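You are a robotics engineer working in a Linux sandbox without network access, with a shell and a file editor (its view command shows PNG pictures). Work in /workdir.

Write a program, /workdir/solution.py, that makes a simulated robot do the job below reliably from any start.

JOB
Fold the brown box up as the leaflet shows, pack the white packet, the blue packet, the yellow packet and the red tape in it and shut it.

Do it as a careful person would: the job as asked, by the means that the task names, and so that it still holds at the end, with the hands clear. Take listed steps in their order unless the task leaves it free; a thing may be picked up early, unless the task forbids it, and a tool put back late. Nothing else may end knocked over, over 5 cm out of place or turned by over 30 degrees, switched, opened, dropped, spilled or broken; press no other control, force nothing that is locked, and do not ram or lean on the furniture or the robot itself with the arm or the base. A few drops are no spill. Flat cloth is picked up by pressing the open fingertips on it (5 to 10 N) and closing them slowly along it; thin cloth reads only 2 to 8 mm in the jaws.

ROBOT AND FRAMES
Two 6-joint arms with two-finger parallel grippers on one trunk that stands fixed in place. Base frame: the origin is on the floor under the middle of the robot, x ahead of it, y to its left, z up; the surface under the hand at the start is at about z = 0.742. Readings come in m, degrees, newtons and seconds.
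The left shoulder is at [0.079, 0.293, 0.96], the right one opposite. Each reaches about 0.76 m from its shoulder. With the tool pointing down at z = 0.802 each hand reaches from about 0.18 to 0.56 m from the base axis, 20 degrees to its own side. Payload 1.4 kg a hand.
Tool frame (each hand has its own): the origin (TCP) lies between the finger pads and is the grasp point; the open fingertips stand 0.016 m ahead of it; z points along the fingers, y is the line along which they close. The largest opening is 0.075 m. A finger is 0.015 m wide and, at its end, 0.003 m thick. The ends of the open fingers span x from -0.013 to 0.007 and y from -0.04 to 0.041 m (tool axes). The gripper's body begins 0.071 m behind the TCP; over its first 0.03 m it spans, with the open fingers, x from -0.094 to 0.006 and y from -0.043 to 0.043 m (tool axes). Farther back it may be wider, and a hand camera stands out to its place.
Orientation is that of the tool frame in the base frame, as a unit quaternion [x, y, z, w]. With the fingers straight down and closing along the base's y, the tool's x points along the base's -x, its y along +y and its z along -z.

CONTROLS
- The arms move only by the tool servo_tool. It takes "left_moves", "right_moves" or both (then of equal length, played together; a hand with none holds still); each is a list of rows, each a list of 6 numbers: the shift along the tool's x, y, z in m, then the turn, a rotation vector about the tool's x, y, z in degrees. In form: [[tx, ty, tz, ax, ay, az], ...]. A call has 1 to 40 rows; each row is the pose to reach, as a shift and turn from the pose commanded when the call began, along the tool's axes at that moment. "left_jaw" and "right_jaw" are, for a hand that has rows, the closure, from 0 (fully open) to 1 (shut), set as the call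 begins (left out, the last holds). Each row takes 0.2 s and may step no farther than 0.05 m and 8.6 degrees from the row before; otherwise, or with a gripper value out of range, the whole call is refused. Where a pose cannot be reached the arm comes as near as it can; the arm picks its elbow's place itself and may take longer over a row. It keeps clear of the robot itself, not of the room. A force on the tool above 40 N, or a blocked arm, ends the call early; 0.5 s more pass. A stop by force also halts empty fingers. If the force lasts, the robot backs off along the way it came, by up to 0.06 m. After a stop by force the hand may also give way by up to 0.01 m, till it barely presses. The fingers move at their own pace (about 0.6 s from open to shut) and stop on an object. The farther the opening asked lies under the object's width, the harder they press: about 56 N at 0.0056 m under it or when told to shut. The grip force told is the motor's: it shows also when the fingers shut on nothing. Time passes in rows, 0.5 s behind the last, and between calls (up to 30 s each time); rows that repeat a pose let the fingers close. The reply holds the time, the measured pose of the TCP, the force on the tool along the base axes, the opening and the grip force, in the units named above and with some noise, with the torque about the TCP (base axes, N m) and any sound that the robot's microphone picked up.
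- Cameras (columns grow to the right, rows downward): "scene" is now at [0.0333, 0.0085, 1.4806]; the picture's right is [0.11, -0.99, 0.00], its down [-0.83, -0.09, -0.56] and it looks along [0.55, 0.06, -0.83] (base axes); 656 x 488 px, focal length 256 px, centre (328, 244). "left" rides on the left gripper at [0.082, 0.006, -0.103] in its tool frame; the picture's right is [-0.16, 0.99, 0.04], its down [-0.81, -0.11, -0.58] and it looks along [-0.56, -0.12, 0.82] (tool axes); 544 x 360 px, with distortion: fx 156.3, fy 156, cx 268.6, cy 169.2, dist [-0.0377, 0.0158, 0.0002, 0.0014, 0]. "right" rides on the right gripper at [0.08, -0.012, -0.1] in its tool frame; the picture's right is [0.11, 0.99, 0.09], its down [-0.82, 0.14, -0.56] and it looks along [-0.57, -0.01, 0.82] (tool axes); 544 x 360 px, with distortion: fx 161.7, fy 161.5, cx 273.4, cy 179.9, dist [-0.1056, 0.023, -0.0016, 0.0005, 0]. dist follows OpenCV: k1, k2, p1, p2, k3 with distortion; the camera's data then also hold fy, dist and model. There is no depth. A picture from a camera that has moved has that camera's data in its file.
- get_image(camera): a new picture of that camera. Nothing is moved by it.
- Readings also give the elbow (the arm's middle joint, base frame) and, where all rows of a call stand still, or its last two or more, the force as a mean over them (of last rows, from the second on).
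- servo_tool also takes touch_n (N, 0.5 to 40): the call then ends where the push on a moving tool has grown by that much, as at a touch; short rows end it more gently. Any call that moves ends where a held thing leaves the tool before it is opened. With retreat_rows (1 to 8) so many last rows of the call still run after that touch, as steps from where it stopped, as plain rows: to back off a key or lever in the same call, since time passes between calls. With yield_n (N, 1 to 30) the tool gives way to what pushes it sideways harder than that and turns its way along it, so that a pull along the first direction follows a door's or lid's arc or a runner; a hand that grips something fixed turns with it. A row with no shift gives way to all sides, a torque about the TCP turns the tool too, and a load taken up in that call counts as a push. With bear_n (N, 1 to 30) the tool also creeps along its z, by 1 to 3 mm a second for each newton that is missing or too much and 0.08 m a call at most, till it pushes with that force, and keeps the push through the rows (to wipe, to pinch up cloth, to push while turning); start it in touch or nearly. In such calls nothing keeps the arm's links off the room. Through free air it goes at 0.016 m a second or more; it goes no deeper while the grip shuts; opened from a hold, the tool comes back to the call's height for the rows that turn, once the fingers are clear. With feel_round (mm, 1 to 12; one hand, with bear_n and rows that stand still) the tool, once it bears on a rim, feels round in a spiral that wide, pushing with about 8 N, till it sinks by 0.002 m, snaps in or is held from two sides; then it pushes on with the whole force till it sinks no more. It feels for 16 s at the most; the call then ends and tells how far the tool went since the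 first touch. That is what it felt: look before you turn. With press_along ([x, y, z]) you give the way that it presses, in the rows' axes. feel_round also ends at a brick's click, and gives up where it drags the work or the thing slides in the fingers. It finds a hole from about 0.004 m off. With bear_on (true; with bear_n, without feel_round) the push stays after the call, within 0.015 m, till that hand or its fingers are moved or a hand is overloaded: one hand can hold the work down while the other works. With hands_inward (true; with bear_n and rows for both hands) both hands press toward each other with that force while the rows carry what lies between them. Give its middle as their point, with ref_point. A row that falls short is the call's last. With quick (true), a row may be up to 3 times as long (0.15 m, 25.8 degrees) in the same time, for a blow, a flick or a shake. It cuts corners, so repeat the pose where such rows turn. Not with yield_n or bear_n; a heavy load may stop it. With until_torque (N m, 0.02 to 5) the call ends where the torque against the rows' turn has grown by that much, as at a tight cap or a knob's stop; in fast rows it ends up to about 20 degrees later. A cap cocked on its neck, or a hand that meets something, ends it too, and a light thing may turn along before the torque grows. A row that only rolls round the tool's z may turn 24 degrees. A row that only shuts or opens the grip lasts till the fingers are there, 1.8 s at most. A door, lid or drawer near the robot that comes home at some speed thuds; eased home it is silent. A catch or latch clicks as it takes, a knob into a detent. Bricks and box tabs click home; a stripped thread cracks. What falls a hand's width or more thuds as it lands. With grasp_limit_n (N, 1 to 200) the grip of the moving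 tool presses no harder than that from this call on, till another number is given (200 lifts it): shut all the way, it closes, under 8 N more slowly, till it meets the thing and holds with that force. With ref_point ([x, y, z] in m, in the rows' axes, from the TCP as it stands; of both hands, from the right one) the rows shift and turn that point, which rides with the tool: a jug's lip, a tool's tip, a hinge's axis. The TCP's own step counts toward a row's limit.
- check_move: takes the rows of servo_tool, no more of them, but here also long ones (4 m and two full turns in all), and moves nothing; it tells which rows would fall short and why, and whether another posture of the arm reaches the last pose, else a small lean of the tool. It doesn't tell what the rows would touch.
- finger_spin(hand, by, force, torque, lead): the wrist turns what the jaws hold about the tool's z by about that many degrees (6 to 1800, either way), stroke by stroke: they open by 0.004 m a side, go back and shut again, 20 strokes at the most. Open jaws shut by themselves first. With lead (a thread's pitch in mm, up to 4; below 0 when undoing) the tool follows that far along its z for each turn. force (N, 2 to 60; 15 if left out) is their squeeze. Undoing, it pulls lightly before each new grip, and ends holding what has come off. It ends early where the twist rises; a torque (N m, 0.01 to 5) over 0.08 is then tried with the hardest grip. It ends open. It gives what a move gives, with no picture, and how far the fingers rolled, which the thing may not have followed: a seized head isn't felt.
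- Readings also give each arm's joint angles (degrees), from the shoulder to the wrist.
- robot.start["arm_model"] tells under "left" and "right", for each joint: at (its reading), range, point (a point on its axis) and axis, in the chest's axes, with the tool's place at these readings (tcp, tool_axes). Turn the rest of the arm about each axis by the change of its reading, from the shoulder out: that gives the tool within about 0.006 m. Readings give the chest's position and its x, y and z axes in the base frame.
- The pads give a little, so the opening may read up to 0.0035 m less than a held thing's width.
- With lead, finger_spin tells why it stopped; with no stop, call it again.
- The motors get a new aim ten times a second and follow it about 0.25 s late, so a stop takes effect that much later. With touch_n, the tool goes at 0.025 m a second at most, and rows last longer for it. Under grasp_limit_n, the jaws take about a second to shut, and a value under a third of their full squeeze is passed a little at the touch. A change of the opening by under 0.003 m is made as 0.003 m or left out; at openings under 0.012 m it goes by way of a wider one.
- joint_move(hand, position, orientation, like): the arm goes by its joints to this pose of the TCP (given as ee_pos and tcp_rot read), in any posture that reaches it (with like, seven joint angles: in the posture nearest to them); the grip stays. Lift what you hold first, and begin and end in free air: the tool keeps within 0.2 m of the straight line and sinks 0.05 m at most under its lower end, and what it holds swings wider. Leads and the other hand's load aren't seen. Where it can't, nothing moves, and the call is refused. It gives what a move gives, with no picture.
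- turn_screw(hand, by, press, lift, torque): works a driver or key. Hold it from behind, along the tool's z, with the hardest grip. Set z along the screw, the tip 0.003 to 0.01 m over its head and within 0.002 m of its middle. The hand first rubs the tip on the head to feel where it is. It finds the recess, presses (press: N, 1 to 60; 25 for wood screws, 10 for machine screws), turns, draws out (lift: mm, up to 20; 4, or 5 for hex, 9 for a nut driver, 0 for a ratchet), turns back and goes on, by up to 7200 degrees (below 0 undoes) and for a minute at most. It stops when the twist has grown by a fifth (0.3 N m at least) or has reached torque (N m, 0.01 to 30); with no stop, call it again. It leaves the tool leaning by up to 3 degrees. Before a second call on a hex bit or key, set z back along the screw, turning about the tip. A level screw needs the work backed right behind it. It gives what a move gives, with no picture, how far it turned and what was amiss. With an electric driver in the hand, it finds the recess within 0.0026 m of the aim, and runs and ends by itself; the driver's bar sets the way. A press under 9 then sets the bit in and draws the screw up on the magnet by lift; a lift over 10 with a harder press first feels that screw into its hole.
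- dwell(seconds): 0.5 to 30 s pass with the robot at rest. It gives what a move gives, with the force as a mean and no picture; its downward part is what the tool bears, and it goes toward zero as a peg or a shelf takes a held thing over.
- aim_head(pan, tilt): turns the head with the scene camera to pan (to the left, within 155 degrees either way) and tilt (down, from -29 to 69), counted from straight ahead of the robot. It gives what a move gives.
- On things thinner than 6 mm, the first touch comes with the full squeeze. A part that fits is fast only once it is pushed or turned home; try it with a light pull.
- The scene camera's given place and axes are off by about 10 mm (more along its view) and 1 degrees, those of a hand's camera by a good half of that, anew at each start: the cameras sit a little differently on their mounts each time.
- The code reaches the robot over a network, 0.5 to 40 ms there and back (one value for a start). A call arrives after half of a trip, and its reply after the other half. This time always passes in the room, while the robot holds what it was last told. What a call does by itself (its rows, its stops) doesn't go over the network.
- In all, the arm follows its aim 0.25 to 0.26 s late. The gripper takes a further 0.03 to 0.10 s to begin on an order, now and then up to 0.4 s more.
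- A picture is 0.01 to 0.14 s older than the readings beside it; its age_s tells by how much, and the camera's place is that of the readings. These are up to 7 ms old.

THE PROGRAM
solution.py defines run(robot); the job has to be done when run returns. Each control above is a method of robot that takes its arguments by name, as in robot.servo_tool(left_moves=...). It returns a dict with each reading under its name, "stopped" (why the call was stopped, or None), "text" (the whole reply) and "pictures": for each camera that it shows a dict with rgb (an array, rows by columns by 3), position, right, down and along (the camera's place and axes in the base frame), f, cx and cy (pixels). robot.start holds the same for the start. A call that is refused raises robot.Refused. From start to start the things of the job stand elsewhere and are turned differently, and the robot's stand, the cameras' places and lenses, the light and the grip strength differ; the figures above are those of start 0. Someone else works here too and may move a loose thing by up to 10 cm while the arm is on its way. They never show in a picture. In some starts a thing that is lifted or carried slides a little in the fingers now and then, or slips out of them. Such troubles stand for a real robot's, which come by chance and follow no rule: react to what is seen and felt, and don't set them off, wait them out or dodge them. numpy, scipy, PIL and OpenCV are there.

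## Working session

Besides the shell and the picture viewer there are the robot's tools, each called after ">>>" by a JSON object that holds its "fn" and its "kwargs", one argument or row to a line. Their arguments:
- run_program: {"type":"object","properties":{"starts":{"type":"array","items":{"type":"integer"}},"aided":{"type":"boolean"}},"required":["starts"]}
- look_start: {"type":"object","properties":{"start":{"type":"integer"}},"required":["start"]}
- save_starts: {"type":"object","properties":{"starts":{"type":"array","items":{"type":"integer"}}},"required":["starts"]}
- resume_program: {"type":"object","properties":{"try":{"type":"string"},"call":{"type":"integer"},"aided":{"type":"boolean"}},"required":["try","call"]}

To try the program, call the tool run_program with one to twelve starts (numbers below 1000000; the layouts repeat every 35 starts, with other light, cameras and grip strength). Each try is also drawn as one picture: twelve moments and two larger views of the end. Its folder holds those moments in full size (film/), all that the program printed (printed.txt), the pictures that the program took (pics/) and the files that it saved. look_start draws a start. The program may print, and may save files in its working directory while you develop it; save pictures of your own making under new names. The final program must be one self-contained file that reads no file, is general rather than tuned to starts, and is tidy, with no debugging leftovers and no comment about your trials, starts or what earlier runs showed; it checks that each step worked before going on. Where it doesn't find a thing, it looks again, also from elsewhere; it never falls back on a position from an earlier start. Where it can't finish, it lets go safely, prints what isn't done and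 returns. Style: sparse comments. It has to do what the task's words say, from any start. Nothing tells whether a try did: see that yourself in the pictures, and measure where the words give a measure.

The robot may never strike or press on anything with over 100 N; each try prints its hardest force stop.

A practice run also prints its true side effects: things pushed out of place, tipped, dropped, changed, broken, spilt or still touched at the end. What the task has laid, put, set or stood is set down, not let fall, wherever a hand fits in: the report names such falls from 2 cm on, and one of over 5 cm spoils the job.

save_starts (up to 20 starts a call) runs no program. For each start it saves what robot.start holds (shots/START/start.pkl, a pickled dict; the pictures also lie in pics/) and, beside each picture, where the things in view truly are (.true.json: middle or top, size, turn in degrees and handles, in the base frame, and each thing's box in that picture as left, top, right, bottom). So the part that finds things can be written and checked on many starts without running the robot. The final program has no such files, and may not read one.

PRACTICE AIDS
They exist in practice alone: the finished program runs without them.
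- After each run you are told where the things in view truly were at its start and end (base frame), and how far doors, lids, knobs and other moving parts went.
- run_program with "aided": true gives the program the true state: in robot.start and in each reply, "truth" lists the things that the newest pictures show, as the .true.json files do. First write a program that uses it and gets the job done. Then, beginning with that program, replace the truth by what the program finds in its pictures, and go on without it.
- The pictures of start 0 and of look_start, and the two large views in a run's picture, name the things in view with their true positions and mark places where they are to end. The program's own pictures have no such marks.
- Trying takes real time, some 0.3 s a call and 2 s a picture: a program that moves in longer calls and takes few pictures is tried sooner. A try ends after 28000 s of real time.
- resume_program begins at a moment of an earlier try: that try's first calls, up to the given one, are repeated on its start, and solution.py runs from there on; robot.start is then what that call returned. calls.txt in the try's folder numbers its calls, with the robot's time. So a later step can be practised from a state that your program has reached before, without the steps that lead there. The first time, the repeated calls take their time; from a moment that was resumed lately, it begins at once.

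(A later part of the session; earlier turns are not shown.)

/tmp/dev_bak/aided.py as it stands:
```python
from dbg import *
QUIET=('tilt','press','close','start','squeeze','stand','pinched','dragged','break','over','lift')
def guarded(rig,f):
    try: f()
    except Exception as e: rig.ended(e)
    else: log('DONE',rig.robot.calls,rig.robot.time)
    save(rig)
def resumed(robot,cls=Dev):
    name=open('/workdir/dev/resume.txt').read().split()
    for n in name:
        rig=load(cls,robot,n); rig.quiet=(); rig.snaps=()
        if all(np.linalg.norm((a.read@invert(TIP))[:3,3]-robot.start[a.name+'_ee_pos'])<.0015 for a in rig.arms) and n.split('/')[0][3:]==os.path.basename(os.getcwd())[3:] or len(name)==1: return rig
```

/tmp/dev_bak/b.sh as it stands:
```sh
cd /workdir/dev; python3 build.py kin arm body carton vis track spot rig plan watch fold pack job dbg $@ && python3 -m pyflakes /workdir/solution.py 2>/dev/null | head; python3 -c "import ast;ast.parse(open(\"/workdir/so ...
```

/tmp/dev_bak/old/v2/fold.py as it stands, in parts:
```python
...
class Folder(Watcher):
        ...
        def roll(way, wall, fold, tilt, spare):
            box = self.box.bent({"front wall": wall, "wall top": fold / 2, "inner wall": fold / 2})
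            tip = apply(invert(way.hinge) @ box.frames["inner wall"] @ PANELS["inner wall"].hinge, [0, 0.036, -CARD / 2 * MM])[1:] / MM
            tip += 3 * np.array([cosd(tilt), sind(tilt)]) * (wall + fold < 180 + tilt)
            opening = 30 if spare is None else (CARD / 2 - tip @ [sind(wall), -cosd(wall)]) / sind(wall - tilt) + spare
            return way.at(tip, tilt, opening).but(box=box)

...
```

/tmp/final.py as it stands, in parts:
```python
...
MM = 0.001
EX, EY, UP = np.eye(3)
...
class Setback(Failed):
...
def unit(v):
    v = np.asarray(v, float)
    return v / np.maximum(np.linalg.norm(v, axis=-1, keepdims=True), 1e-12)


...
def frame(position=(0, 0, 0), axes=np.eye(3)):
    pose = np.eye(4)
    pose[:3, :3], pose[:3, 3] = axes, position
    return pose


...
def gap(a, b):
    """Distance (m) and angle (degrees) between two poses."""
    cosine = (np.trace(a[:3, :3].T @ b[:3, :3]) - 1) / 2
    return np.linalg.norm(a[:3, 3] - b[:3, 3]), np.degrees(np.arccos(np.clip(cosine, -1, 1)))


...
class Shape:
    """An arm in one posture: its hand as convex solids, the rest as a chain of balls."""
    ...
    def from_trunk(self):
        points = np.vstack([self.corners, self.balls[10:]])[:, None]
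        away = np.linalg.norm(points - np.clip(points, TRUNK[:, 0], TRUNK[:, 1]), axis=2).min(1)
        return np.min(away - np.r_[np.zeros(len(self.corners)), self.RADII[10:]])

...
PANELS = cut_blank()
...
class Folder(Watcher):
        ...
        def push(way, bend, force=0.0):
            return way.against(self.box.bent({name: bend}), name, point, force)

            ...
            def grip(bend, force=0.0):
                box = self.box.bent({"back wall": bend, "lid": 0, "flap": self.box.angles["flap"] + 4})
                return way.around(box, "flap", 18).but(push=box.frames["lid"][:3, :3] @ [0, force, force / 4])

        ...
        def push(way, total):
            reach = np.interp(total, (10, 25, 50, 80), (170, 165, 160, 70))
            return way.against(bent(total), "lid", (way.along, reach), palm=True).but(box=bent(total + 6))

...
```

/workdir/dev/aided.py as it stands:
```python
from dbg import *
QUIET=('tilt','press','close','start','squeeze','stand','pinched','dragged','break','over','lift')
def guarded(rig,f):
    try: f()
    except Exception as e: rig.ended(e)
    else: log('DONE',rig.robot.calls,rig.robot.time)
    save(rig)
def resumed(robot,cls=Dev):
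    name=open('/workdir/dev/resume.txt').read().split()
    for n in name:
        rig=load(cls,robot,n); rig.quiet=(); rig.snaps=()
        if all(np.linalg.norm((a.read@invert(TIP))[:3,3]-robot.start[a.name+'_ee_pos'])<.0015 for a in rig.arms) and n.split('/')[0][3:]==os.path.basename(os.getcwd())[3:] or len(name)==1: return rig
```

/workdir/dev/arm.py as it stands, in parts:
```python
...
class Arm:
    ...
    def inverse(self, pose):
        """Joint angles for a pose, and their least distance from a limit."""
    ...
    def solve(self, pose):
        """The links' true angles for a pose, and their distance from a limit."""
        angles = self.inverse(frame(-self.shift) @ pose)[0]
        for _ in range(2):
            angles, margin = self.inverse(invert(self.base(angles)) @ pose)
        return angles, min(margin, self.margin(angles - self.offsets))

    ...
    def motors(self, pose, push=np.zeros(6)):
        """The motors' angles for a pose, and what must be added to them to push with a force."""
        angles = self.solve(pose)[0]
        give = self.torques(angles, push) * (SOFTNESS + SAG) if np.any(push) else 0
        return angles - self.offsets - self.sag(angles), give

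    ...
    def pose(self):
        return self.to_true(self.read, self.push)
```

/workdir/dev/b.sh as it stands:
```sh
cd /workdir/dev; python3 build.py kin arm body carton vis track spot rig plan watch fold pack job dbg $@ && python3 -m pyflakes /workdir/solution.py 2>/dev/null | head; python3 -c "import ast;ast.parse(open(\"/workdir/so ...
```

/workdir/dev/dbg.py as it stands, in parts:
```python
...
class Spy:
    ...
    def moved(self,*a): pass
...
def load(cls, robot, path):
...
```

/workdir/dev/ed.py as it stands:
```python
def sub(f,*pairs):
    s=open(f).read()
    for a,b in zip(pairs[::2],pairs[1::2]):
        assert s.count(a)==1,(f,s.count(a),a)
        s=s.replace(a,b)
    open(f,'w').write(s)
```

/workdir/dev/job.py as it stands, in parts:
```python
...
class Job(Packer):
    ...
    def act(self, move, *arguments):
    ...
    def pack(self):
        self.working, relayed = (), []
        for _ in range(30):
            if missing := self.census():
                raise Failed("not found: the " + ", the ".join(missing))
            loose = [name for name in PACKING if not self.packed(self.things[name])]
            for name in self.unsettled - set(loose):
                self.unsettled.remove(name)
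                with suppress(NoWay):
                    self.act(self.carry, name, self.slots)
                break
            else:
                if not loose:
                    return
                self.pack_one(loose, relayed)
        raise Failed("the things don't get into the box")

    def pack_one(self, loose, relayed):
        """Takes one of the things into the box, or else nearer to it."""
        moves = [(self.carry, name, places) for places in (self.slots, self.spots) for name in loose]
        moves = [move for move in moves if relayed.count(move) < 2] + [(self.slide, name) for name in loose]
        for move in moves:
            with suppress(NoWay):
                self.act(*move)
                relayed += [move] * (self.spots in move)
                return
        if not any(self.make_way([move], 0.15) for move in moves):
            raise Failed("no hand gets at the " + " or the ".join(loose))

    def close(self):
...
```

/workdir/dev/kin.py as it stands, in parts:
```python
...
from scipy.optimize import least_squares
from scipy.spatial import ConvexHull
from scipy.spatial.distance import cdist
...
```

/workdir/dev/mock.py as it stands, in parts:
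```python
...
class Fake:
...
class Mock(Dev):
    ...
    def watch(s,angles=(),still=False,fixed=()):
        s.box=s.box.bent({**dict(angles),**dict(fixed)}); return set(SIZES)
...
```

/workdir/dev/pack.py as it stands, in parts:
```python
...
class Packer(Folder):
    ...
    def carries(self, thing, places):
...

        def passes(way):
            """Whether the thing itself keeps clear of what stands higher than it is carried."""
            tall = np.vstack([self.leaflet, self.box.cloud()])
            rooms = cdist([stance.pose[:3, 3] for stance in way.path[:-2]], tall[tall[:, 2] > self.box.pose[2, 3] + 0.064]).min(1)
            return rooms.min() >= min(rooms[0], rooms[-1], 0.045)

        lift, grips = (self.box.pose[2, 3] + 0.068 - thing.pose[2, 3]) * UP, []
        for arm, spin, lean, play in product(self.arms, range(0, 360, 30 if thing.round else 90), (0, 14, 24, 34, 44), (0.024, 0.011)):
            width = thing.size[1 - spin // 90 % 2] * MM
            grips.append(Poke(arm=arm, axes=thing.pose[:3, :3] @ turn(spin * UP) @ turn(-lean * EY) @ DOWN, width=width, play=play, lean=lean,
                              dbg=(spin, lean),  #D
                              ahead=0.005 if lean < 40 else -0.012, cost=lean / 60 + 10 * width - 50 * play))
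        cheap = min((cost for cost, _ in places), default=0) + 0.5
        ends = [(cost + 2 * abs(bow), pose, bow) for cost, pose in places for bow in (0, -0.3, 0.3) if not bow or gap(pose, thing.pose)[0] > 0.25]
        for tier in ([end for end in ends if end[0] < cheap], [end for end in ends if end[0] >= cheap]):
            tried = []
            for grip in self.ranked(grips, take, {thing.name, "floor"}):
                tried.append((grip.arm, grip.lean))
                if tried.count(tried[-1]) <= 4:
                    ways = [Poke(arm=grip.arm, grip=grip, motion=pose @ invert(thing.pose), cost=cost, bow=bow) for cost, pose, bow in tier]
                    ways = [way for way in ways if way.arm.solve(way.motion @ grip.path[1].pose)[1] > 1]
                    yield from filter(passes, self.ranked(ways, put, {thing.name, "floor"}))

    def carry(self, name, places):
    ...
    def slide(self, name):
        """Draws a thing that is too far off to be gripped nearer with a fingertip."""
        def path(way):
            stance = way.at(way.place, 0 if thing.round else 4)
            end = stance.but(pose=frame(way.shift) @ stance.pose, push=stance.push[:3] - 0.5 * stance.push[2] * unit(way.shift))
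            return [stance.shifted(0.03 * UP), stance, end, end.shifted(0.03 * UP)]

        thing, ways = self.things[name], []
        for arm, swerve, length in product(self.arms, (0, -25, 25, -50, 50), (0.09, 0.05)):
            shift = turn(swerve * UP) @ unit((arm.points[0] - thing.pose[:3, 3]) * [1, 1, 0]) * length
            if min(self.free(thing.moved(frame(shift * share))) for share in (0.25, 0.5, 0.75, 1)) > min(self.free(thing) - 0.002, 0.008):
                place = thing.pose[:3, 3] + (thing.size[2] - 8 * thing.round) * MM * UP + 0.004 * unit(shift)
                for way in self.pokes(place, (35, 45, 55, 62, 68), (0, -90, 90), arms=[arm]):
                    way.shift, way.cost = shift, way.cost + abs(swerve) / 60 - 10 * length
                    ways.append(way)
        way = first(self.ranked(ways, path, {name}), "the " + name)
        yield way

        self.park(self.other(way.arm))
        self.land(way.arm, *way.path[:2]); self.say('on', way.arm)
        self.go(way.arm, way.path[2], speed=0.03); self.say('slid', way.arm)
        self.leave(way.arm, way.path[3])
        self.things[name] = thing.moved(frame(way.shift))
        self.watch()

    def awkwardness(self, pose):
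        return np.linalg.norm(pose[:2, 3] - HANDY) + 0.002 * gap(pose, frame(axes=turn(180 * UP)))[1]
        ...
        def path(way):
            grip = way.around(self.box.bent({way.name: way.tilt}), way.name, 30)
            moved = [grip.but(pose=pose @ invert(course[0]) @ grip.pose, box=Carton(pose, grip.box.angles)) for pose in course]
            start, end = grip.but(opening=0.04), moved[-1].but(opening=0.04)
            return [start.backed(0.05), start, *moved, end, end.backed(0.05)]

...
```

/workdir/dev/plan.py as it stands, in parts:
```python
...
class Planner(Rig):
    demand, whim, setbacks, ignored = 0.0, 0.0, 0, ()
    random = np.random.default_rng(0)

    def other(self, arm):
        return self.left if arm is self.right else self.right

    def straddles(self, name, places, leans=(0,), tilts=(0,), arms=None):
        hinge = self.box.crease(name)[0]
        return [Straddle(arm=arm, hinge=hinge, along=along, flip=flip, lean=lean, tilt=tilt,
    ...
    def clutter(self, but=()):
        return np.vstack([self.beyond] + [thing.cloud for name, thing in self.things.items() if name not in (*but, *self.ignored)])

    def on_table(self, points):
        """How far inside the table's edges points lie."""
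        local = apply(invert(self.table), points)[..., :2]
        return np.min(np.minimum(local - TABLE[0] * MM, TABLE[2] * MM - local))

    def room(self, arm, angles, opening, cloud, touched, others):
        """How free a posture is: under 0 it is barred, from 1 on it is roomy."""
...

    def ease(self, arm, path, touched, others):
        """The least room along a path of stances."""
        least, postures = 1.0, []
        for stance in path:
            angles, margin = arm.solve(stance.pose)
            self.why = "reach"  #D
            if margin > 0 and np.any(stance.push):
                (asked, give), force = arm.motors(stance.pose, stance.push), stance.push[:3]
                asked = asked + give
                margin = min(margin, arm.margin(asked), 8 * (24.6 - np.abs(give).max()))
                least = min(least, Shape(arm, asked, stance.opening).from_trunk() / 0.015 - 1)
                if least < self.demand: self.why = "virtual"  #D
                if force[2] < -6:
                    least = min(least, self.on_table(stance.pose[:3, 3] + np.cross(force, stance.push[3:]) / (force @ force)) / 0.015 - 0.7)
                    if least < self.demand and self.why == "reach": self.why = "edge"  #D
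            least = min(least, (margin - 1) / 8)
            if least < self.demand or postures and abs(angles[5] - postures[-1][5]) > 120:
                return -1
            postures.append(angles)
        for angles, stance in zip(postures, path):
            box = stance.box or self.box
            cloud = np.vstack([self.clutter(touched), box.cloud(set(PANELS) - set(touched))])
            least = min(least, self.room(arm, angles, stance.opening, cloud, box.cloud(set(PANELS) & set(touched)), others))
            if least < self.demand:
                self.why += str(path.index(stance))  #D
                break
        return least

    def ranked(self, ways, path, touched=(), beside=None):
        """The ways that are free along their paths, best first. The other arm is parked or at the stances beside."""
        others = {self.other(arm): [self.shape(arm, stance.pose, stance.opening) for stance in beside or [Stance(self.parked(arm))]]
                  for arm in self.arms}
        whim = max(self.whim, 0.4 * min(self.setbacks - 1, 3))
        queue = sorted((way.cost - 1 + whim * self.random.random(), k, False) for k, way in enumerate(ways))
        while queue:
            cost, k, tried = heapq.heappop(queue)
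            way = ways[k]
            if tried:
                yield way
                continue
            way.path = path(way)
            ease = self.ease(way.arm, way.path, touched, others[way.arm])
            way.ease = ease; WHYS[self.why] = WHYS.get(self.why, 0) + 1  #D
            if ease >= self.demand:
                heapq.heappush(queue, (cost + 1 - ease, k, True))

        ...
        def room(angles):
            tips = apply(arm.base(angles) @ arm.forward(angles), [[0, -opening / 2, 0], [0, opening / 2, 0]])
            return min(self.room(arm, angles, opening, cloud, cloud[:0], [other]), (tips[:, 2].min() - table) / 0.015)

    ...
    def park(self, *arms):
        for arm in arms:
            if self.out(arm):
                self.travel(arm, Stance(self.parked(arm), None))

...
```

View /workdir/view/a.png

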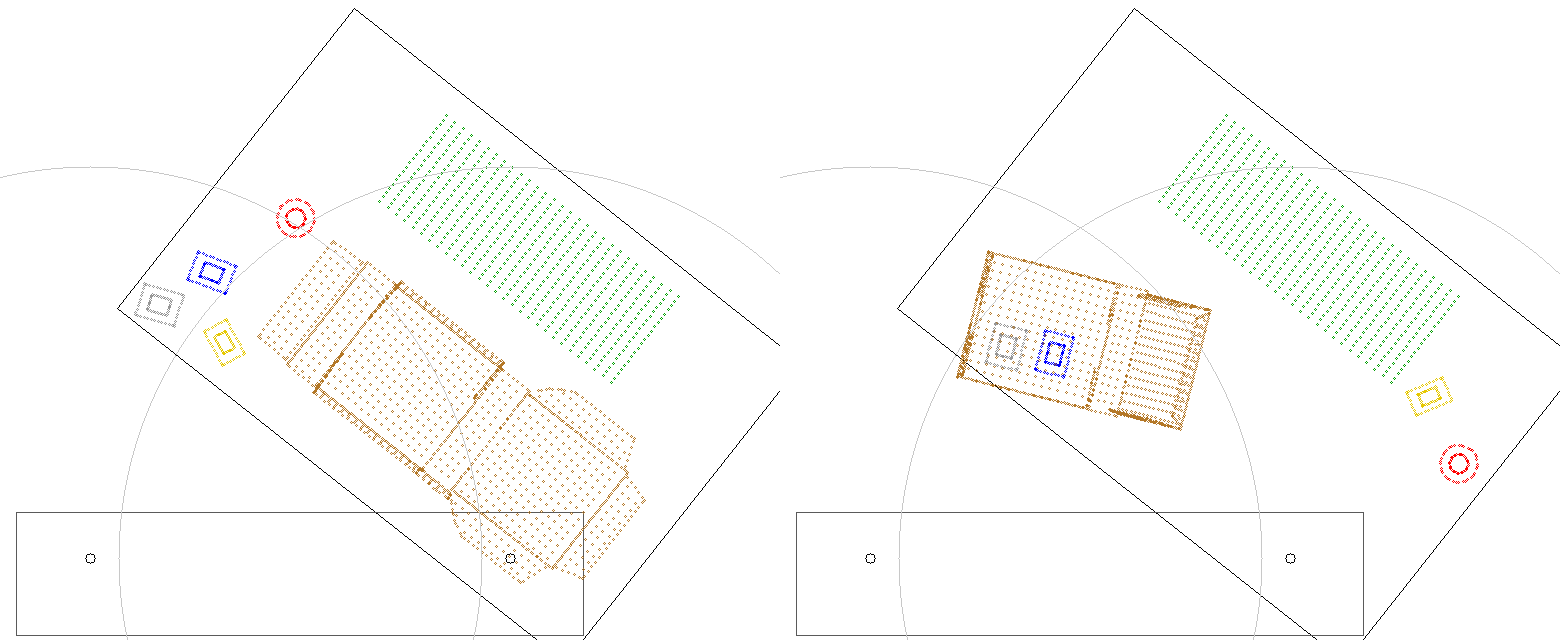

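```bash
cd /workdir/dev; mkdir -p old/v8; cp *.py old/v8/; cat > e_.py <<'EOF'
from ed import sub
sub('pack.py','''        ends = [(cost + 2 * abs(bow), pose, bow) for cost, pose in places for bow in (0, -0.3, 0.3) if not bow or gap(pose, thing.pose)[0] > 0.25]
''','''        ends = [(cost + 2 * abs(bow), pose, bow) for cost, pose in places for bow in (0, -0.15, 0.15, -0.3, 0.3)
                if not bow or abs(bow) * gap(pose, thing.pose)[0] > 0.07]
''',
'''        """Draws a thing that is too far off to be gripped nearer with a fingertip."""''',
'''        """Draws a thing that is too far off to be gripped nearer, with a fingertip on its top or hooked behind it."""''',
'''        for arm, swerve, length in product(self.arms, (0, -25, 25, -50, 50), (0.09, 0.05)):
''','''        arms = [arm for arm in self.arms if np.linalg.norm(arm.points[0] - thing.pose[:3, 3]) > 0.45]
        for arm, swerve, length, hooked in product(arms, (0, -25, 25, -50, 50), (0.09, 0.05), {False, not thing.round}):
''',
'''                place = thing.pose[:3, 3] + (thing.size[2] - 8 * thing.round) * MM * UP + 0.004 * unit(shift)
''','''                behind = 12 + 1 / np.max(np.abs(unit(shift) @ thing.pose[:3, :3]) * 2 / thing.size) if hooked else -4
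                place = thing.pose[:3, 3] + ((thing.size[2] - 8 * thing.round) * UP - behind * unit(shift)) * MM
''',
'''way.shift, way.cost = shift, way.cost + abs(swerve) / 60 - 10 * length''',
'''way.shift, way.cost = shift, (way.cost + 0.3 if hooked else 4 * way.cost) + abs(swerve) / 60 - 10 * length''',
'''        self.things[name] = thing.moved(frame(way.shift))
        self.watch()
''','''        self.things[name] = thing.moved(frame(way.shift))
        if name in self.watch() and gap(thing.pose, self.things[name].pose)[0] < 0.02:
            raise Setback(f"the {name} doesn't follow the finger")
''')
sub('job.py','''        moves = [(self.carry, name, places) for places in (self.slots, self.spots) for name in loose]
        moves = [move for move in moves if relayed.count(move) < 2] + [(self.slide, name) for name in loose]
        for move in moves:
            with suppress(NoWay):
                self.act(*move)
                relayed += [move] * (self.spots in move)
                return
''','''        moves = [(self.carry, name, places) for places in (self.slots, self.spots) for name in loose] + [(self.slide, name) for name in loose]
        moves = [move for move in moves if made.count(move) < (2 if self.spots in move else 10)]
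        for move in moves:
            with suppress(NoWay):
                self.act(*move)
                return made.append(move)
''','def pack_one(self, loose, relayed)','def pack_one(self, loose, made)','self.pack_one(loose, relayed)','self.pack_one(loose, made)',
'''self.working, relayed = (), []
        for _ in range(30):''','''self.working, made = (), []
        for _ in range(40):''')
EOF
python3 e_.py; cat > t13.py <<'EOF'
from mock import *
os.makedirs('/tmp/mock/t',exist_ok=True); os.chdir('/tmp/mock/t'); open('log.txt','w'); t0=time.time()
s=load(Mock,None,sys.argv[1]); s.robot=Fake(None); s.stop=os.environ.get('STOP'); s.width=0
try: eval(sys.argv[2])
except Failed as e: print(repr(e))
print(open('log.txt').read(),time.time()-t0)
EOF
export OMP_NUM_THREADS=1; (python3 t13.py 107_start506/750 's.pack()'; python3 t13.py 107_start523/700 's.pack()') | cut -c1-160
cat > x7.py <<'EOF'
from aided import *
def run(robot):
    s=resumed(robot)
    guarded(s,lambda:(s.pack(),s.close(),s.park(*s.arms)))
EOF
echo 107_start523/700 > resume.txt; bash b.sh aided x7
```

```text
Still running in the background as job /tmp/bash_jobs.1000/85d61a533b05 (pid 20556).
```

>>> {"fn": "resume_program", "kwargs": {
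  "try": "107_start523",
  "call": 700,
  "aided": true
}}

```text
start 523: the program crashed; ended at 1443 s after 0 calls; force stops 0; side effects: none; picture: runs/108_start523/film.png
truly, at the start (base frame, m): brown box middle [0.337, -0.055, 0.748], turned 137.0 degrees; white packet middle [0.511, 0.249, 0.757], turned 27.0 degrees; brown box inside top [0.336, -0.056, 0.749], turned 137.0 degrees; blue packet middle [0.705, -0.054, 0.757], turned -91.0 degrees; yellow packet middle [0.588, -0.039, 0.756], turned -139.0 degrees; red tape middle [0.555, 0.074, 0.756], turned 147.0 degrees; brown box back wall middle [0.253, -0.144, 0.748], turned to -0.0 degrees (shut 90.0, open 0.0); brown box left side middle [0.422, -0.135, 0.748], turned to 0.0 degrees (shut 90.0, open 0.0); brown box left back ear middle [0.339, -0.224, 0.748], turned to 0.0 degrees (shut 90.0, open 0.0); brown box right side middle [0.251, 0.025, 0.748], turned to -0.0 degrees (shut 90.0, open 0.0); brown box right back ear middle [0.168, -0.064, 0.748], turned to 0.0 degrees (shut 90.0, open 0.0); brown box right front ear middle [0.335, 0.115, 0.748], turned to -0.0 degrees (shut 90.0, open 0.0); brown box front wall middle [0.42, 0.035, 0.748], turned to -0.0 degrees (shut 90.0, open 0.0); brown box lid middle [0.173, -0.23, 0.748], turned to 0.0 degrees (shut 90.0, open 0.0); brown box left front ear middle [0.506, -0.045, 0.748], turned to -0.0 degrees (shut 90.0, open 0.0); brown box wall top middle [0.44, 0.056, 0.748], turned to -0.0 degrees (shut 90.0, open 0.0)
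truly, at the end (base frame, m): brown box middle [0.407, 0.057, 0.748], turned 163.0 degrees; white packet middle [0.432, 0.007, 0.76], turned 72.0 degrees; brown box inside top [0.407, 0.056, 0.749], turned 163.0 degrees; blue packet middle [0.705, -0.054, 0.757], turned -91.0 degrees; yellow packet middle [0.453, 0.075, 0.759], turned 73.0 degrees; red tape middle [0.383, 0.087, 0.759], turned 86.0 degrees; brown box lid flap middle [0.332, -0.186, 0.936], turned to 55.9 degrees (shut 90.0, open 0.0); medium buffing wheel middle [0.456, 0.418, 0.753], turned -125.0 degrees; battery cell middle [-0.112, -0.696, 0.785], turned 50.0 degrees; battery cell middle [-0.145, -0.667, 0.785], turned 50.0 degrees; brown box lid middle [0.349, -0.132, 0.848], turned to 7.7 degrees (shut 90.0, open 0.0); large buffing wheel middle [0.529, 0.358, 0.753], turned -140.0 degrees
truly, parts that move: brown box back wall turns from 90 (shut) to 0 (open) degrees: -0 at the start, -0.2 to 90.5 on the way, 39.7 at the end; brown box left side turns from 90 (shut) to 0 (open) degrees: 0 at the start, 0 to 145.3 on the way, 88.7 at the end; brown box left back ear turns from 90 (shut) to 0 (open) degrees: 0 at the start, -20.9 to 147.7 on the way, 87.1 at the end; brown box right side turns from 90 (shut) to 0 (open) degrees: -0 at the start, -0 to 147.5 on the way, 90 at the end; brown box right back ear turns from 90 (shut) to 0 (open) degrees: 0 at the start, -26.6 to 155 on the way, 90.7 at the end; brown box right front ear turns from 90 (shut) to 0 (open) degrees: -0 at the start, -26.3 to 148.2 on the way, 89.6 at the end; brown box front wall turns from 90 (shut) to 0 (open) degrees: -0 at the start, -0.8 to 90.6 on the way, 89.5 at the end; brown box lid turns from 90 (shut) to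 0 (open) degrees: 0 at the start, -3.5 to 21.1 on the way, 7.7 at the end
Traceback (most recent call last):
  File "solution.py", line 2510, in run
    rig=Dev(Spy(robot)); rig.quiet=QUIET
  File "solution.py", line 1344, in __init__
    super().__init__(robot)
    ~~~~~~~~~~~~~~~~^^^^^^^
  File "solution.py", line 945, in __init__
    arm.bracket = invert(arm.read) @ View(start["pictures"][arm.name]).given
                                          ~~~~~~~~~~~~~~~~~^^^^^^^^^^
KeyError: 'left'
```

```bash
cd /workdir/dev; cat /tmp/bash_jobs.1000/85d61a533b05/stdout; ls /tmp/bash_jobs.1000/85d61a533b05; cat /tmp/mock/t/log.txt | cut -c1-200; cat arm.py body.py
```

```text
pid
stderr
stdout
waiter
from kin import *

# ---------------------------------------------------------------- arms

JOINTS = [0, 1, 3, 4, 5, 6]
SQUARE = np.array([0.0, 0.0, 90.0, 90.0, 90.0, 0.0])
STRAIGHTEST = 32.0
DOWN = np.diag([-1.0, 1.0, -1.0])
TIP = frame([0, 0, 0.016])
SAG = np.array([0, 0.07, 0.02, 0.5, 0.5, 0.5])  # degrees per N m
SOFTNESS = np.degrees(1 / np.array([80.0, 80, 80, 10, 10, 10]))
FRICTION = np.array([0.17, 0.38, 0.26, 0.2, 0.2, 0.2])  # degrees of lag


class Arm:
    """One arm with its calibration. Its poses are those of the point between the fingertips."""

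    def __init__(self, name, model, chest):
        self.name = name
        self.range = np.array(model["range"])[JOINTS]
        self.range[2, 0] = STRAIGHTEST
        self.points, self.axes = [], []
        pose = frame(chest)
        for j, angle in zip(JOINTS, SQUARE):
            point, axis = np.array(model["point"][j]), unit(model["axis"][j])
            self.points.append(apply(pose, point))
            self.axes.append(np.round(pose[:3, :3] @ axis))
            pose = pose @ about(point, axis, angle - model["at"][j])
        tool_axes = np.round(pose[:3, :3] @ np.array(model["tool_axes"]).T)
        self.tool = frame(apply(pose, model["tcp"]), tool_axes) @ TIP
        self.wrist = np.array([*self.points[3][:2], self.points[4][2]])
        self.offsets, self.foot, self.mount = np.zeros(6), np.eye(4), np.eye(4)
        self.shift = np.zeros(3)
        self.aim = self.read = self.goal = None
        self.push, self.lead = np.zeros(6), np.zeros(6)
        self.opening, self.force = 0.075, np.zeros(3)

    def links(self, angles):
        poses, pose = [], np.eye(4)
        for point, axis, angle in zip(self.points, self.axes, angles - SQUARE):
            pose = pose @ about(point, axis, angle)
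            poses.append(pose)
        return poses

    def forward(self, angles):
        return self.links(angles)[-1] @ self.tool

    def inverse(self, pose):
        """Joint angles for a pose, and their least distance from a limit."""
        foot, shoulder, elbow, fore = self.points[:4]
        motion = pose @ invert(self.tool)
        wrist = apply(motion, self.wrist) - foot
        heading = np.arctan2(wrist[1], wrist[0])
        m = turn(-np.degrees(heading) * UP) @ motion[:3, :3]
        pitch, roll = np.arctan2(m[0, 2], m[2, 2]), np.arctan2(m[1, 0], m[1, 1])
        lean = -np.arcsin(np.clip(m[1, 2], -1, 1))
        drop = fore[2] - self.wrist[2]
        out = np.hypot(*wrist[:2]) + drop * np.sin(pitch) - (shoulder - foot)[0]
        high = wrist[2] + drop * np.cos(pitch) - (shoulder - foot)[2]
        upper, lower = np.linalg.norm(elbow - shoulder), np.linalg.norm(fore - elbow)
        cosine = (out ** 2 + high ** 2 - upper ** 2 - lower ** 2) / (2 * upper * lower)
        bend = np.arccos(np.clip(cosine, -1, 1))
        first = np.arctan2(out, high) - np.arctan2(lower * np.sin(bend), upper + lower * np.cos(bend))
        second = bend + np.arctan2((fore - elbow)[2], (fore - elbow)[0])
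        angles = np.degrees([heading * self.axes[0][2], first, second, np.pi + pitch - first - second,
                             np.pi / 2 + lean * self.axes[4][0], roll * self.axes[5][2]])
        return angles, self.margin(angles) - 200 * max(cosine - 1, 0)

    def margin(self, angles):
        return min(np.min(angles - self.range[:, 0]), np.min(self.range[:, 1] - angles))

    def steadiness(self, angles):
        """Small near the singular postures of the shoulder and the wrist, where the readings' error is irregular."""
        return np.linalg.norm((apply(self.links(angles)[3], self.wrist) - self.points[0])[:2]) * sind(angles[4])

    def sag(self, angles):
        links, p = self.links(angles), self.points
        middles = [p[0], (p[1] + p[2]) / 2, (p[2] + p[3]) / 2, p[3] + [0.02, 0, -0.05], self.wrist,
                   self.wrist + [-0.01, 0, -0.08]]
        weights = 9.8 * np.array([0, 1.4, 1.0, 0.45, 0.35, 0.6])
        places = np.array([apply(link, middle) for link, middle in zip(links, middles)])
        torques = np.zeros(6)
        for j, link in enumerate(links):
            lever, axis = weights[j:] @ (places[j:] - apply(link, p[j])), link[:3, :3] @ self.axes[j]
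            torques[j] = lever[0] * axis[1] - lever[1] * axis[0]
        return SAG * torques

    def base(self, angles):
        """The readings' error as a whole. Its shift dwindles as the arm gets straight."""
        outward = abs(self.shift @ turn(angles[0] * self.axes[0])[:, 0]) / MM
        return frame(self.shift * min(1, 0.415 * max(angles[2] - 14, 1) / max(outward, 0.1))) @ self.foot

    def to_true(self, read, push=np.zeros(6)):
        angles = self.inverse(read)[0]
        give = SAG * self.torques(angles, push) if np.any(push) else 0
        return self.base(angles) @ self.forward(angles + self.offsets + self.sag(angles) - give)

    def solve(self, pose):
        """The links' true angles for a pose, and their distance from a limit."""
        angles = self.inverse(frame(-self.shift) @ pose)[0]
        for _ in range(2):
            angles, margin = self.inverse(invert(self.base(angles)) @ pose)
        return angles, min(margin, self.margin(angles - self.offsets))

    def torques(self, angles, push):
        links = self.links(angles)
        tip = (links[-1] @ self.tool)[:3, 3]
        return np.array([(np.cross(tip - apply(link, point), push[:3]) + push[3:]) @ link[:3, :3] @ axis
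                         for link, point, axis in zip(links, self.points, self.axes)])

    def motors(self, pose, push=np.zeros(6)):
        """The motors' angles for a pose, and what must be added to them to push with a force."""
        angles = self.solve(pose)[0]
        give = self.torques(angles, push) * (SOFTNESS + SAG) if np.any(push) else 0
        return angles - self.offsets - self.sag(angles), give

    def lack(self):
        """The push that the fingertips lack to be at their goal."""
        angles = self.solve(self.goal)[0]
        levers = np.array([self.torques(angles, way) for way in np.eye(6)[:3]])
        return np.r_[np.linalg.solve(levers * np.radians(SOFTNESS) @ levers.T, (self.goal - self.pose)[:3, 3]), 0, 0, 0]

    @property
    def pose(self):
        return self.to_true(self.read, self.push)
from arm import *

# ---------------------------------------------------------------- the robot's shape


def corners(xs, ys, zs):
    return np.array([[x, y, z] for x in xs for y in ys for z in zs], float)


FINGER = np.vstack([corners((-7.5, 7.5), (0, 3), [0]), corners((-60, 7.5), (0, 22), [-72])]) * MM
PALM = corners((-94, 7), (-48, 48), (-87, -112)) * MM
KNUCKLE = np.vstack([corners((-44, 7.5), (0, 17), [-48]), corners((-90, 7.5), (0, 26), (-70, -87))]) * MM
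CAMERA = np.vstack([corners((66, 100), (-20, 20), (-104, -140)), corners([0], (-12, 12), (-125, -150))]) * MM
TRUNK = np.array([[[-0.1, -0.43, 0.79], [0.152, 0.43, 0.862]], [[-0.1, -0.06, 0.86], [0.06, 0.06, 1.6]]] +
                 [[[-0.02, y - 0.06, 0.86], [0.125, y + 0.06, 0.99]] for y in (-0.293, 0.293)])


class Solid:
    def __init__(self, points):
        self.points, self.planes = points, np.unique(ConvexHull(points).equations.round(6), axis=0)

    def distance(self, points):
        return np.min((points @ self.planes[:, :3].T + self.planes[:, 3]).max(1), initial=1)


JAW_PARTS, HAND_PARTS = [Solid(FINGER), Solid(KNUCKLE)], [Solid(PALM), Solid(CAMERA)]


class Shape:
    """An arm in one posture: its hand as convex solids, the rest as a chain of balls."""

    RADII = np.r_[[0.042] * 7, [0.04] * 7, [0.036] * 6]

    def __init__(self, arm, angles, opening, base=np.eye(4)):
        links = base @ np.array(arm.links(angles))
        self.pose, self.opening = links[5] @ arm.tool, opening
        shoulder, elbow, fore = (apply(links[j], arm.points[j]) for j in (1, 2, 3))
        wrist, palm = apply(links[3], arm.wrist), apply(self.pose, [-0.044, 0, -0.135])
        self.balls = np.vstack([np.linspace(shoulder, elbow, 7),
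                                np.linspace(apply(links[2], arm.points[2] + [0.03, 0, 0.055]), fore, 7),
                                np.linspace(wrist, palm, 3), apply(links[3], arm.wrist + [[0, 0, 0.035], [0.035, 0, 0], [0.03, 0, 0.04]])])
        jaw = np.vstack([FINGER, KNUCKLE]) + EY * opening / 2
        self.corners = apply(self.pose, np.vstack([jaw[:4], jaw[:4] * [1, -1, 1], jaw[4:], jaw[4:] * [1, -1, 1], PALM, CAMERA]))

    def bodies(self):
        """Convex bodies that cover the arm."""
        cube = corners((-1, 1), (-1, 1), (-1, 1)) * 0.034
        jaws = [(part + EY * self.opening / 2) * [1, sign, 1] for part in (FINGER, KNUCKLE) for sign in (1, -1)]
        return [apply(self.pose, part) for part in (*jaws, PALM, CAMERA)] + \
            [np.vstack([self.balls[a] + cube, self.balls[b] + cube]) for a, b in ((0, 6), (6, 7), (7, 13), (13, 19), (18, 19), (17, 16))]

    def distance(self, points, fingers=True):
        local = apply(invert(self.pose), points)
        local = local[np.linalg.norm(local - [0, 0, -0.08], axis=1) < 0.18]
        folded = np.c_[local[:, 0], np.abs(local[:, 1]) - self.opening / 2, local[:, 2]]
        folded = folded[fingers | (folded[:, 1] > MM)]
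        return min(*(part.distance(local) for part in HAND_PARTS), *(part.distance(folded) for part in JAW_PARTS[not fingers:]),
                   np.min(cdist(points, self.balls) - self.RADII, initial=1))

    def from_trunk(self):
        points = np.vstack([self.corners, self.balls[10:]])[:, None]
        away = np.linalg.norm(points - np.clip(points, TRUNK[:, 0], TRUNK[:, 1]), axis=2).min(1)
        return np.min(away - np.r_[np.zeros(len(self.corners)), self.RADII[10:]])

    def from_arm(self, other):
        return min(self.distance(other.corners), other.distance(self.corners),
                   self.distance(other.balls) - 0.04, other.distance(self.balls) - 0.04)
```

```bash
kill -- -$(cat /tmp/bash_jobs.1000/85d61a533b05/pid); cd /workdir/dev; cat > e_.py <<'EOF'
from ed import sub
t=open('plan.py').read(); a=t.index('    def ease('); b=t.index('    def ranked(')
t=t[:a]+'''    def ease(self, arm, path, touched, others):
        """The least room along a path of stances, looked for first where the last path was barred."""
        least, rolls = 1.0, np.zeros(len(path))
        for k in np.roll(range(len(path)), -self.snag):
            stance, box = path[k], path[k].box or self.box
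            angles, margin = arm.solve(stance.pose)
            self.why = "reach"  #D
            if margin > 0 and np.any(stance.push):
                (asked, give), force = arm.motors(stance.pose, stance.push), stance.push[:3]
                asked = asked + give
                margin = min(margin, arm.margin(asked), 8 * (24.6 - np.abs(give).max()))
                least = min(least, Shape(arm, asked, stance.opening).from_trunk() / 0.015 - 1)
                if least < self.demand: self.why = "virtual"  #D
                if force[2] < -6:
                    least = min(least, self.on_table(stance.pose[:3, 3] + np.cross(force, stance.push[3:]) / (force @ force)) / 0.015 - 0.7)
                    if least < self.demand and self.why == "reach": self.why = "edge"  #D
            least, rolls[k] = min(least, (margin - 1) / 8), angles[5]
            if least >= self.demand:
                cloud = np.vstack([self.clutter(touched), box.cloud(set(PANELS) - set(touched))])
                least = min(least, self.room(arm, angles, stance.opening, cloud, box.cloud(set(PANELS) & set(touched)), others))
            if least < self.demand:
                self.snag = k
                return -1
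        return -1 if np.any(np.abs(np.diff(rolls)) > 120) else least

'''+t[b:]
open('plan.py','w').write(t)
sub('plan.py','demand, whim, setbacks, ignored = 0.0, 0.0, 0, ()','demand, whim, setbacks, snag, ignored = 0.0, 0.0, 0, 0, ()')
sub('pack.py','''        def passes(way):
            """Whether the thing itself keeps clear of what stands higher than it is carried."""
            tall = np.vstack([self.leaflet, self.box.cloud()])
            rooms = cdist([stance.pose[:3, 3] for stance in way.path[:-2]], tall[tall[:, 2] > self.box.pose[2, 3] + 0.064]).min(1)
            return rooms.min() >= min(rooms[0], rooms[-1], 0.045)

''','''        def passes(pose, bow):
            """Whether the thing itself keeps clear of what stands higher than it is carried."""
            shares, line = np.linspace(0, 1, 20)[:, None], (pose - thing.pose)[:3, 3]
            rooms = tall.query(thing.pose[:3, 3] + lift + shares * line + np.sin(np.pi * shares) * np.cross(UP, line) * bow)[0]
            return rooms.min() >= min(rooms[0] - 0.002, rooms[-1] - 0.002, 0.045)

        standing = np.vstack([self.leaflet, self.box.cloud()])
        tall = KDTree(standing[standing[:, 2] > self.box.pose[2, 3] + 0.064])
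''','''                if not bow or abs(bow) * gap(pose, thing.pose)[0] > 0.07]''','''                if (not bow or abs(bow) * gap(pose, thing.pose)[0] > 0.07) and passes(pose, bow)]''',
'''                    ways = [way for way in ways if way.arm.solve(way.motion @ grip.path[1].pose)[1] > 1]
                    yield from filter(passes, self.ranked(ways, put, {thing.name, "floor"}))
''','''                    ways = [way for way in ways if way.arm.inverse(way.motion @ grip.path[1].pose)[1] > -25]
                    ways = (way for way in self.random.permutation(ways) if way.arm.solve(way.motion @ grip.path[1].pose)[1] > 1)
                    yield from self.ranked(list(islice(ways, 80)), put, {thing.name, "floor"})
''')
sub('pack.py','''                    ways = [way for way in ways if way.arm.inverse(way.motion @ grip.path[1].pose)[1] > -25]
''','')
sub('kin.py','import ConvexHull','import ConvexHull, KDTree')
EOF
python3 e_.py; cat kin.py; export OMP_NUM_THREADS=1; STOP=carry timeout 300 python3 -m cProfile -s tottime t13.py 107_start506/750 's.pack()' | head -32 | cut -c1-150
```

```text
import heapq
from contextlib import suppress
from copy import copy
from functools import lru_cache, partial
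from itertools import islice, product
from types import SimpleNamespace

import cv2
import numpy as np
from scipy import ndimage
from scipy.optimize import least_squares
from scipy.spatial import ConvexHull, KDTree
from scipy.spatial.distance import cdist
from scipy.spatial.transform import Rotation

MM = 0.001
EX, EY, UP = np.eye(3)


WHYS = {}  #D
def log(*a):  #D
    with open('log.txt', 'a') as f: print(*a, file=f)  #D
class Failed(Exception):
    pass


class NoWay(Failed):
    pass


class Setback(Failed):
    pass


# ---------------------------------------------------------------- geometry


def unit(v):
    v = np.asarray(v, float)
    return v / np.maximum(np.linalg.norm(v, axis=-1, keepdims=True), 1e-12)


def sind(degrees):
    return np.sin(np.radians(degrees))


def cosd(degrees):
    return np.cos(np.radians(degrees))


def turn(vector):
    """Rotation matrix of a rotation vector in degrees."""
    return cv2.Rodrigues(np.radians(np.asarray(vector, float)))[0]


def turn_vector(matrix):
    return Rotation.from_matrix(matrix).as_rotvec(degrees=True)


def frame(position=(0, 0, 0), axes=np.eye(3)):
    pose = np.eye(4)
    pose[:3, :3], pose[:3, 3] = axes, position
    return pose


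def invert(pose):
    return frame(-pose[:3, :3].T @ pose[:3, 3], pose[:3, :3].T)


def apply(pose, points):
    return np.asarray(points, float) @ pose[:3, :3].T + pose[:3, 3]


def about(point, axis, degrees):
    """The motion that turns about a line."""
    axes = turn(np.asarray(axis, float) * degrees)
    return frame(point - axes @ point, axes)


def nudge(six):
    """A small motion, from three shifts in mm and three turns in degrees."""
    return frame(np.asarray(six[:3]) * MM, turn(six[3:6]))


def blend(a, b, share):
    spin = turn_vector(a[:3, :3].T @ b[:3, :3])
    return frame(a[:3, 3] + share * (b[:3, 3] - a[:3, 3]), a[:3, :3] @ turn(share * spin))


def gap(a, b):
    """Distance (m) and angle (degrees) between two poses."""
    cosine = (np.trace(a[:3, :3].T @ b[:3, :3]) - 1) / 2
    return np.linalg.norm(a[:3, 3] - b[:3, 3]), np.degrees(np.arccos(np.clip(cosine, -1, 1)))
Failed('stop')
  course [394.9 -25.8 125.6] []
1 drag  r(0,0,0,90)0.6 [394.9 -25.8 125.6]
2 carry red tape slots r()0.5 r(0,0,0)1.0
 132.57157015800476
         123063454 function calls (122758078 primitive calls) in 132.869 seconds

   Ordered by: internal time

   ncalls  tottime  percall  cumtime  percall filename:lineno(function)
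   330326   17.816    0.000   17.816    0.000 {built-in method scipy.spatial._distance_pybind.cdist_euclidean}
  5496348    9.391    0.000    9.391    0.000 {method 'reduce' of 'numpy.ufunc' objects}
   319087    8.495    0.000   20.368    0.000 arm.py:48(inverse)
   925260    7.813    0.000   11.337    0.000 _index_tricks_impl.py:344(__getitem__)
   304346    7.073    0.000   43.095    0.000 body.py:52(distance)
  1736430    6.144    0.000    6.482    0.000 kin.py:70(apply)
  1107356    5.360    0.000    5.360    0.000 {Rodrigues}
  1943194    4.430    0.000    9.407    0.000 _linalg.py:2623(norm)
  1173906    3.865    0.000   10.054    0.000 body.py:22(distance)
    24959    3.147    0.000    8.374    0.000 carton.py:12(rim)
  2279173    2.952    0.000    4.032    0.000 _twodim_base_impl.py:176(eye)
   876046    2.614    0.000    5.068    0.000 kin.py:66(invert)
  2420106    2.234    0.000    5.259    0.000 fromnumeric.py:69(_wrapreduction)
  2130018    2.167    0.000    5.947    0.000 kin.py:60(frame)
   208502    1.714    0.000    2.858    0.000 function_base.py:26(linspace)
  2373652    1.490    0.000    6.644    0.000 fromnumeric.py:3190(min)
   265466    1.443    0.000    3.963    0.000 arm.py:88(base)
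   725262    1.429    0.000    1.429    0.000 _methods.py:98(_clip)
   616078    1.308    0.000    3.674    0.000 kin.py:38(unit)
    52352    1.285    0.000   10.125    0.000 body.py:34(__init__)
    95392    1.263    0.000    4.933    0.000 kin.py:56(turn_vector)
  4414328    1.198    0.000    1.198    0.000 {built-in method numpy.array}
```

```bash
cd /workdir/dev; cat > x7.py <<'EOF'
from aided import *
def run(robot):
    s=resumed(robot)
    guarded(s,lambda:(s.pack(),s.close(),s.park(*s.arms)))
EOF
echo 107_start523/700 > resume.txt; bash b.sh aided x7; export OMP_NUM_THREADS=1; (timeout 280 python3 t13.py 107_start523/700 's.pack()' | cut -c1-150 ) & timeout 280 python3 mock.py 37 40 52; wait
```

```text
1 slide blue packet l(62,90,0)0.4
2 slide blue packet l(45,90,0)1.0
3 carry blue packet spots l()0.5 l(90,34,34)0.5
4 carry blue packet slots l()1.0 l(180,0,0)1.0
 3.8961338996887207
37 16s drags 3 carries 4 slides 0 lacks 0 ok
40 10s drags 1 carries 4 slides 0 lacks 0 ok
52 35s drags 4 carries 6 slides 1 lacks 1 ok
```

>>> {"fn": "resume_program", "kwargs": {
  "try": "107_start523",
  "call": 700,
  "aided": true
}}

```text
start 523: the program ran to its end; ended at 1702 s after 139 calls; force stops 0; side effects: none; picture: runs/109_start523/film.png
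truly, at the start (base frame, m): brown box middle [0.337, -0.055, 0.748], turned 137.0 degrees; white packet middle [0.511, 0.249, 0.757], turned 27.0 degrees; brown box inside top [0.336, -0.056, 0.749], turned 137.0 degrees; blue packet middle [0.705, -0.054, 0.757], turned -91.0 degrees; yellow packet middle [0.588, -0.039, 0.756], turned -139.0 degrees; red tape middle [0.555, 0.074, 0.756], turned 147.0 degrees; brown box back wall middle [0.253, -0.144, 0.748], turned to -0.0 degrees (shut 90.0, open 0.0); brown box left side middle [0.422, -0.135, 0.748], turned to 0.0 degrees (shut 90.0, open 0.0); brown box left back ear middle [0.339, -0.224, 0.748], turned to 0.0 degrees (shut 90.0, open 0.0); brown box right side middle [0.251, 0.025, 0.748], turned to -0.0 degrees (shut 90.0, open 0.0); brown box right back ear middle [0.168, -0.064, 0.748], turned to 0.0 degrees (shut 90.0, open 0.0); brown box right front ear middle [0.335, 0.115, 0.748], turned to -0.0 degrees (shut 90.0, open 0.0); brown box front wall middle [0.42, 0.035, 0.748], turned to -0.0 degrees (shut 90.0, open 0.0); brown box lid middle [0.173, -0.23, 0.748], turned to 0.0 degrees (shut 90.0, open 0.0); brown box left front ear middle [0.506, -0.045, 0.748], turned to -0.0 degrees (shut 90.0, open 0.0); brown box wall top middle [0.44, 0.056, 0.748], turned to -0.0 degrees (shut 90.0, open 0.0)
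truly, at the end (base frame, m): brown box middle [0.398, 0.065, 0.748], turned 160.0 degrees; medium buffing wheel middle [0.456, 0.418, 0.753], turned -125.0 degrees; battery cell middle [-0.112, -0.696, 0.785], turned 50.0 degrees; battery cell middle [-0.145, -0.667, 0.785], turned 50.0 degrees; large buffing wheel middle [0.529, 0.358, 0.753], turned -140.0 degrees
truly, parts that move: brown box back wall turns from 90 (shut) to 0 (open) degrees: -0 at the start, -0 to 90.5 on the way, 87.7 at the end; brown box left side turns from 90 (shut) to 0 (open) degrees: 0 at the start, 0 to 89.6 on the way, 89.6 at the end; brown box left back ear turns from 90 (shut) to 0 (open) degrees: 0 at the start, 0 to 90.1 on the way, 90 at the end; brown box right side turns from 90 (shut) to 0 (open) degrees: -0 at the start, -0 to 90 on the way, 90 at the end; brown box right back ear turns from 90 (shut) to 0 (open) degrees: 0 at the start, 0 to 90.7 on the way, 89.5 at the end; brown box right front ear turns from 90 (shut) to 0 (open) degrees: -0 at the start, -0 to 89.6 on the way, 89.6 at the end; brown box front wall turns from 90 (shut) to 0 (open) degrees: -0 at the start, -0 to 89.5 on the way, 89.5 at the end; brown box lid turns from 90 (shut) to 0 (open) degrees: 0 at the start, 0 to 94.4 on the way, 94.4 at the end
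```

```bash
cut -c1-160 /workdir/runs/109_start523/log.txt | head -70
```

```text
701 slide blue packet l(62,90,0)0.4
  706 on: l -313,16,24 e-1,1,2 F0,0,3 | box407,57/163 B=705,-54,757/-91 LBe=87 Ls=89 Lw=97 R=383,87,759/86 W=432,7,760/72 Y=453,75,759/73 bw=40 fw=90 in=99 top=
  707 slid: l -214,-4,1 e9,-1,-21 F-3,2,2 | box398,66/161 B=703,-53,757/-91 R=376,97,759/84 RBe=91 W=421,14,760/70 Y=445,82,759/71 bw=39
  710 see2 0.83 moved15,-5/-2
  710 spot b True fit 0.93 shown 2.2 col 0.67 [ 3.6 16.5  0.9]
  SETBACK the blue packet doesn't follow the finger
  715 see2 0.84
  715 spot b True fit 0.94 shown 2.2 col 1.69 [ 4.  17.1 -0.4]
  717 see1 0.82
  719 see2 0.77
  719 spot b True fit 0.90 shown 0.7 col 1.57 [ 4.  17.1 -0.4]
  721 spot b True fit 0.92 shown 0.7 col 1.60 [ 4.  17.1 -0.4]
721 slide blue packet l(68,90,0)0.3
  727 on: l -332,51,24 e-2,1,2 F1,-1,5 | B=703,-55,761/-91/T9 W=421,15,760/70 Y=444,82,759/71
  728 slid: l -285,-30,20 e0,-2,-2 F-2,2,3 | B=685,36,756/-89
  731 see2 0.83
  731 spot b True fit 1.00 shown 1.9 col 1.55 [-0.9 17.5  8.4]
  733 spot b True fit 0.94 shown 0.7 col 1.65 [-0.9 17.5  8.4]
733 slide blue packet l(55,-90,0)1.0
  738 on: l -302,-58,21 e0,-0,-1 F0,-0,3 | B=685,36,757/-89
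  739 slid: l -237,-62,1 e16,-1,-21 F2,-1,4 | B=680,38,757/-90 Rs=90
  742 see2 0.81
  SETBACK the blue packet doesn't follow the finger
  747 see2 0.78
  749 see1 0.83
  751 see2 0.79
753 slide blue packet l(55,-90,0)1.0
  760 on: l -307,-63,19 e2,0,-3 F-1,0,5 |
  761 slid: l -257,-67,20 e2,-0,-2 F-5,1,2 | B=635,58,756/-89
  764 see2 0.82
766 slide blue packet l(35,-90,0)0.6
  771 on: l -260,-68,20 e-0,2,-2 F6,-1,5 | B=635,58,757/-89 LFe=90
  772 slid: l -168,-75,19 e2,1,-2 F-5,1,3 | B=555,97,757/-93
  775 see2 0.78
777 carry blue packet slots l()0.7 l(90,24,24)1.0
  781 see2 0.81
  784 down: l -139,-85,5 e0,-0,-1 F0,1,0 o74.9 |
  785 grip: l -137,-86,3 e1,-1,-3 F-0,-0,1 o56.8 | B=554,100,757/-93
  786 leg: l -137,-86,75 e1,-1,0 F2,-0,-0 o56.8 | B=554,100,829/-93
  787 leg: l 33,45,76 e2,-2,-2 F0,0,-0 o56.8 | B=352,34,830/161 Rw=95 lid=7
  788 leg: l 33,46,42 e1,-0,-2 F-0,-1,0 o56.8 | B=352,33,795/160
  789 set: l 33,46,6 e2,-0,-0 F0,0,0 o56.8 | B=351,33,760/160
  793 see2 0.77
795 shut r(-36,0,180,0)0.9 l(35,15,180,0)1.0 l(25,10,180,0)1.0
  803 round: r -1,82,70 e-1,0,0 F-0,2,2 o74.9 | box398,67/160 B=352,34,760/160 LBe=90 R=376,98,759/84 Y=445,83,759/71 bw=90 lid=45
  807 see2 0.71 lid=46/45 flap=54/56 RBe=82/91!?8 LBe=84/90?7
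  809 lid: r -1,74,51 e-1,2,-5 F1,-0,2 o66.0 | flap=56 lid=70
  811 see2 0.78 lid=71/70 flap=52/56 RBe=82/91!
  811 spot y True fit 0.46 shown 0.7 col 0.47 [ 8.4 -1.4 -0.6]
  814 both: l 0,-65,118 e0,2,2 F-0,1,0 o74.2 | lid=69
  815 both: l 0,-63,113 e0,1,-0 F0,-0,0 o74.2 | flap=58 lid=70
  816 both: l 0,-64,111 e0,-1,-1 F-0,-1,0 o74.2 | lid=71
  817 both: l -0,-63,109 e0,-3,0 F1,-1,1 o74.2 | flap=59 lid=72
  818 both: l 0,-60,106 e0,-2,-1 F-0,-1,1 o74.2 | B=351,34,760/160 bw=86 flap=61 lid=76
  819 both: l -0,-57,106 e0,-2,0 F0,-1,2 o74.2 | RBe=90 flap=66
  820 both: l 0,-55,102 e0,-3,-1 F1,-2,2 o74.6 | flap=75
  821 both: l 0,-52,97 e0,-2,0 F0,-3,2 o74.6 | flap=82 lid=77
  822 both: l 0,-51,91 e1,-3,-2 F1,-2,2 o74.6 | R=376,97,759/84 flap=86 lid=78
  823 both: l 0,-50,87 e0,-3,-2 F-1,-3,0 o74.6 | flap=89 lid=79
  824 both: l 0,-48,87 e0,-2,-3 F1,-3,1 o74.6 | flap=93
  825 both: l 0,-47,84 e0,-1,1 F-0,-3,1 o74.6 | box398,66/160 B=351,33,760/160 R=376,96,759/84 RBe=89 W=421,14,760/70 Y=444,82,759/71 flap=94 lid=80
  826 both: l 0,-47,80 e0,-1,2 F1,-2,0 o74.6 | box398,65/160 B=351,32,760/160 flap=95 lid=81
  827 both: l -0,-47,75 e-0,-0,-1 F0,-4,1 o74.6 | Y=445,82,759/71 bw=87 flap=96 lid=82
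  828 both: l -0,-47,73 e-0,-0,-1 F1,-4,0 o74.6 | box398,64/160 W=421,13,760/70 Y=444,81,759/71 flap=94 lid=83
  829 away: l 9,-78,122 e0,-1,-1 F-0,1,-0 o74.2 | flap=91
  830 press: r 0,73,31 e0,1,-0 F1,3,14 o66.7 | Ls=90 RBe=90 Rw=94 bw=88 flap=86 lid=94
  # 831 servo_tool stopped in row 8 (right hand): the held thing left the tool; the commanded pose is now the measured one []
  835 see3 0.81 bw=89/88 lid=93/94 flap=102/85!
  838 see2 0.85 bw=91/88 lid=90/94 flap=71/85!
DONE 839 1701.8
```

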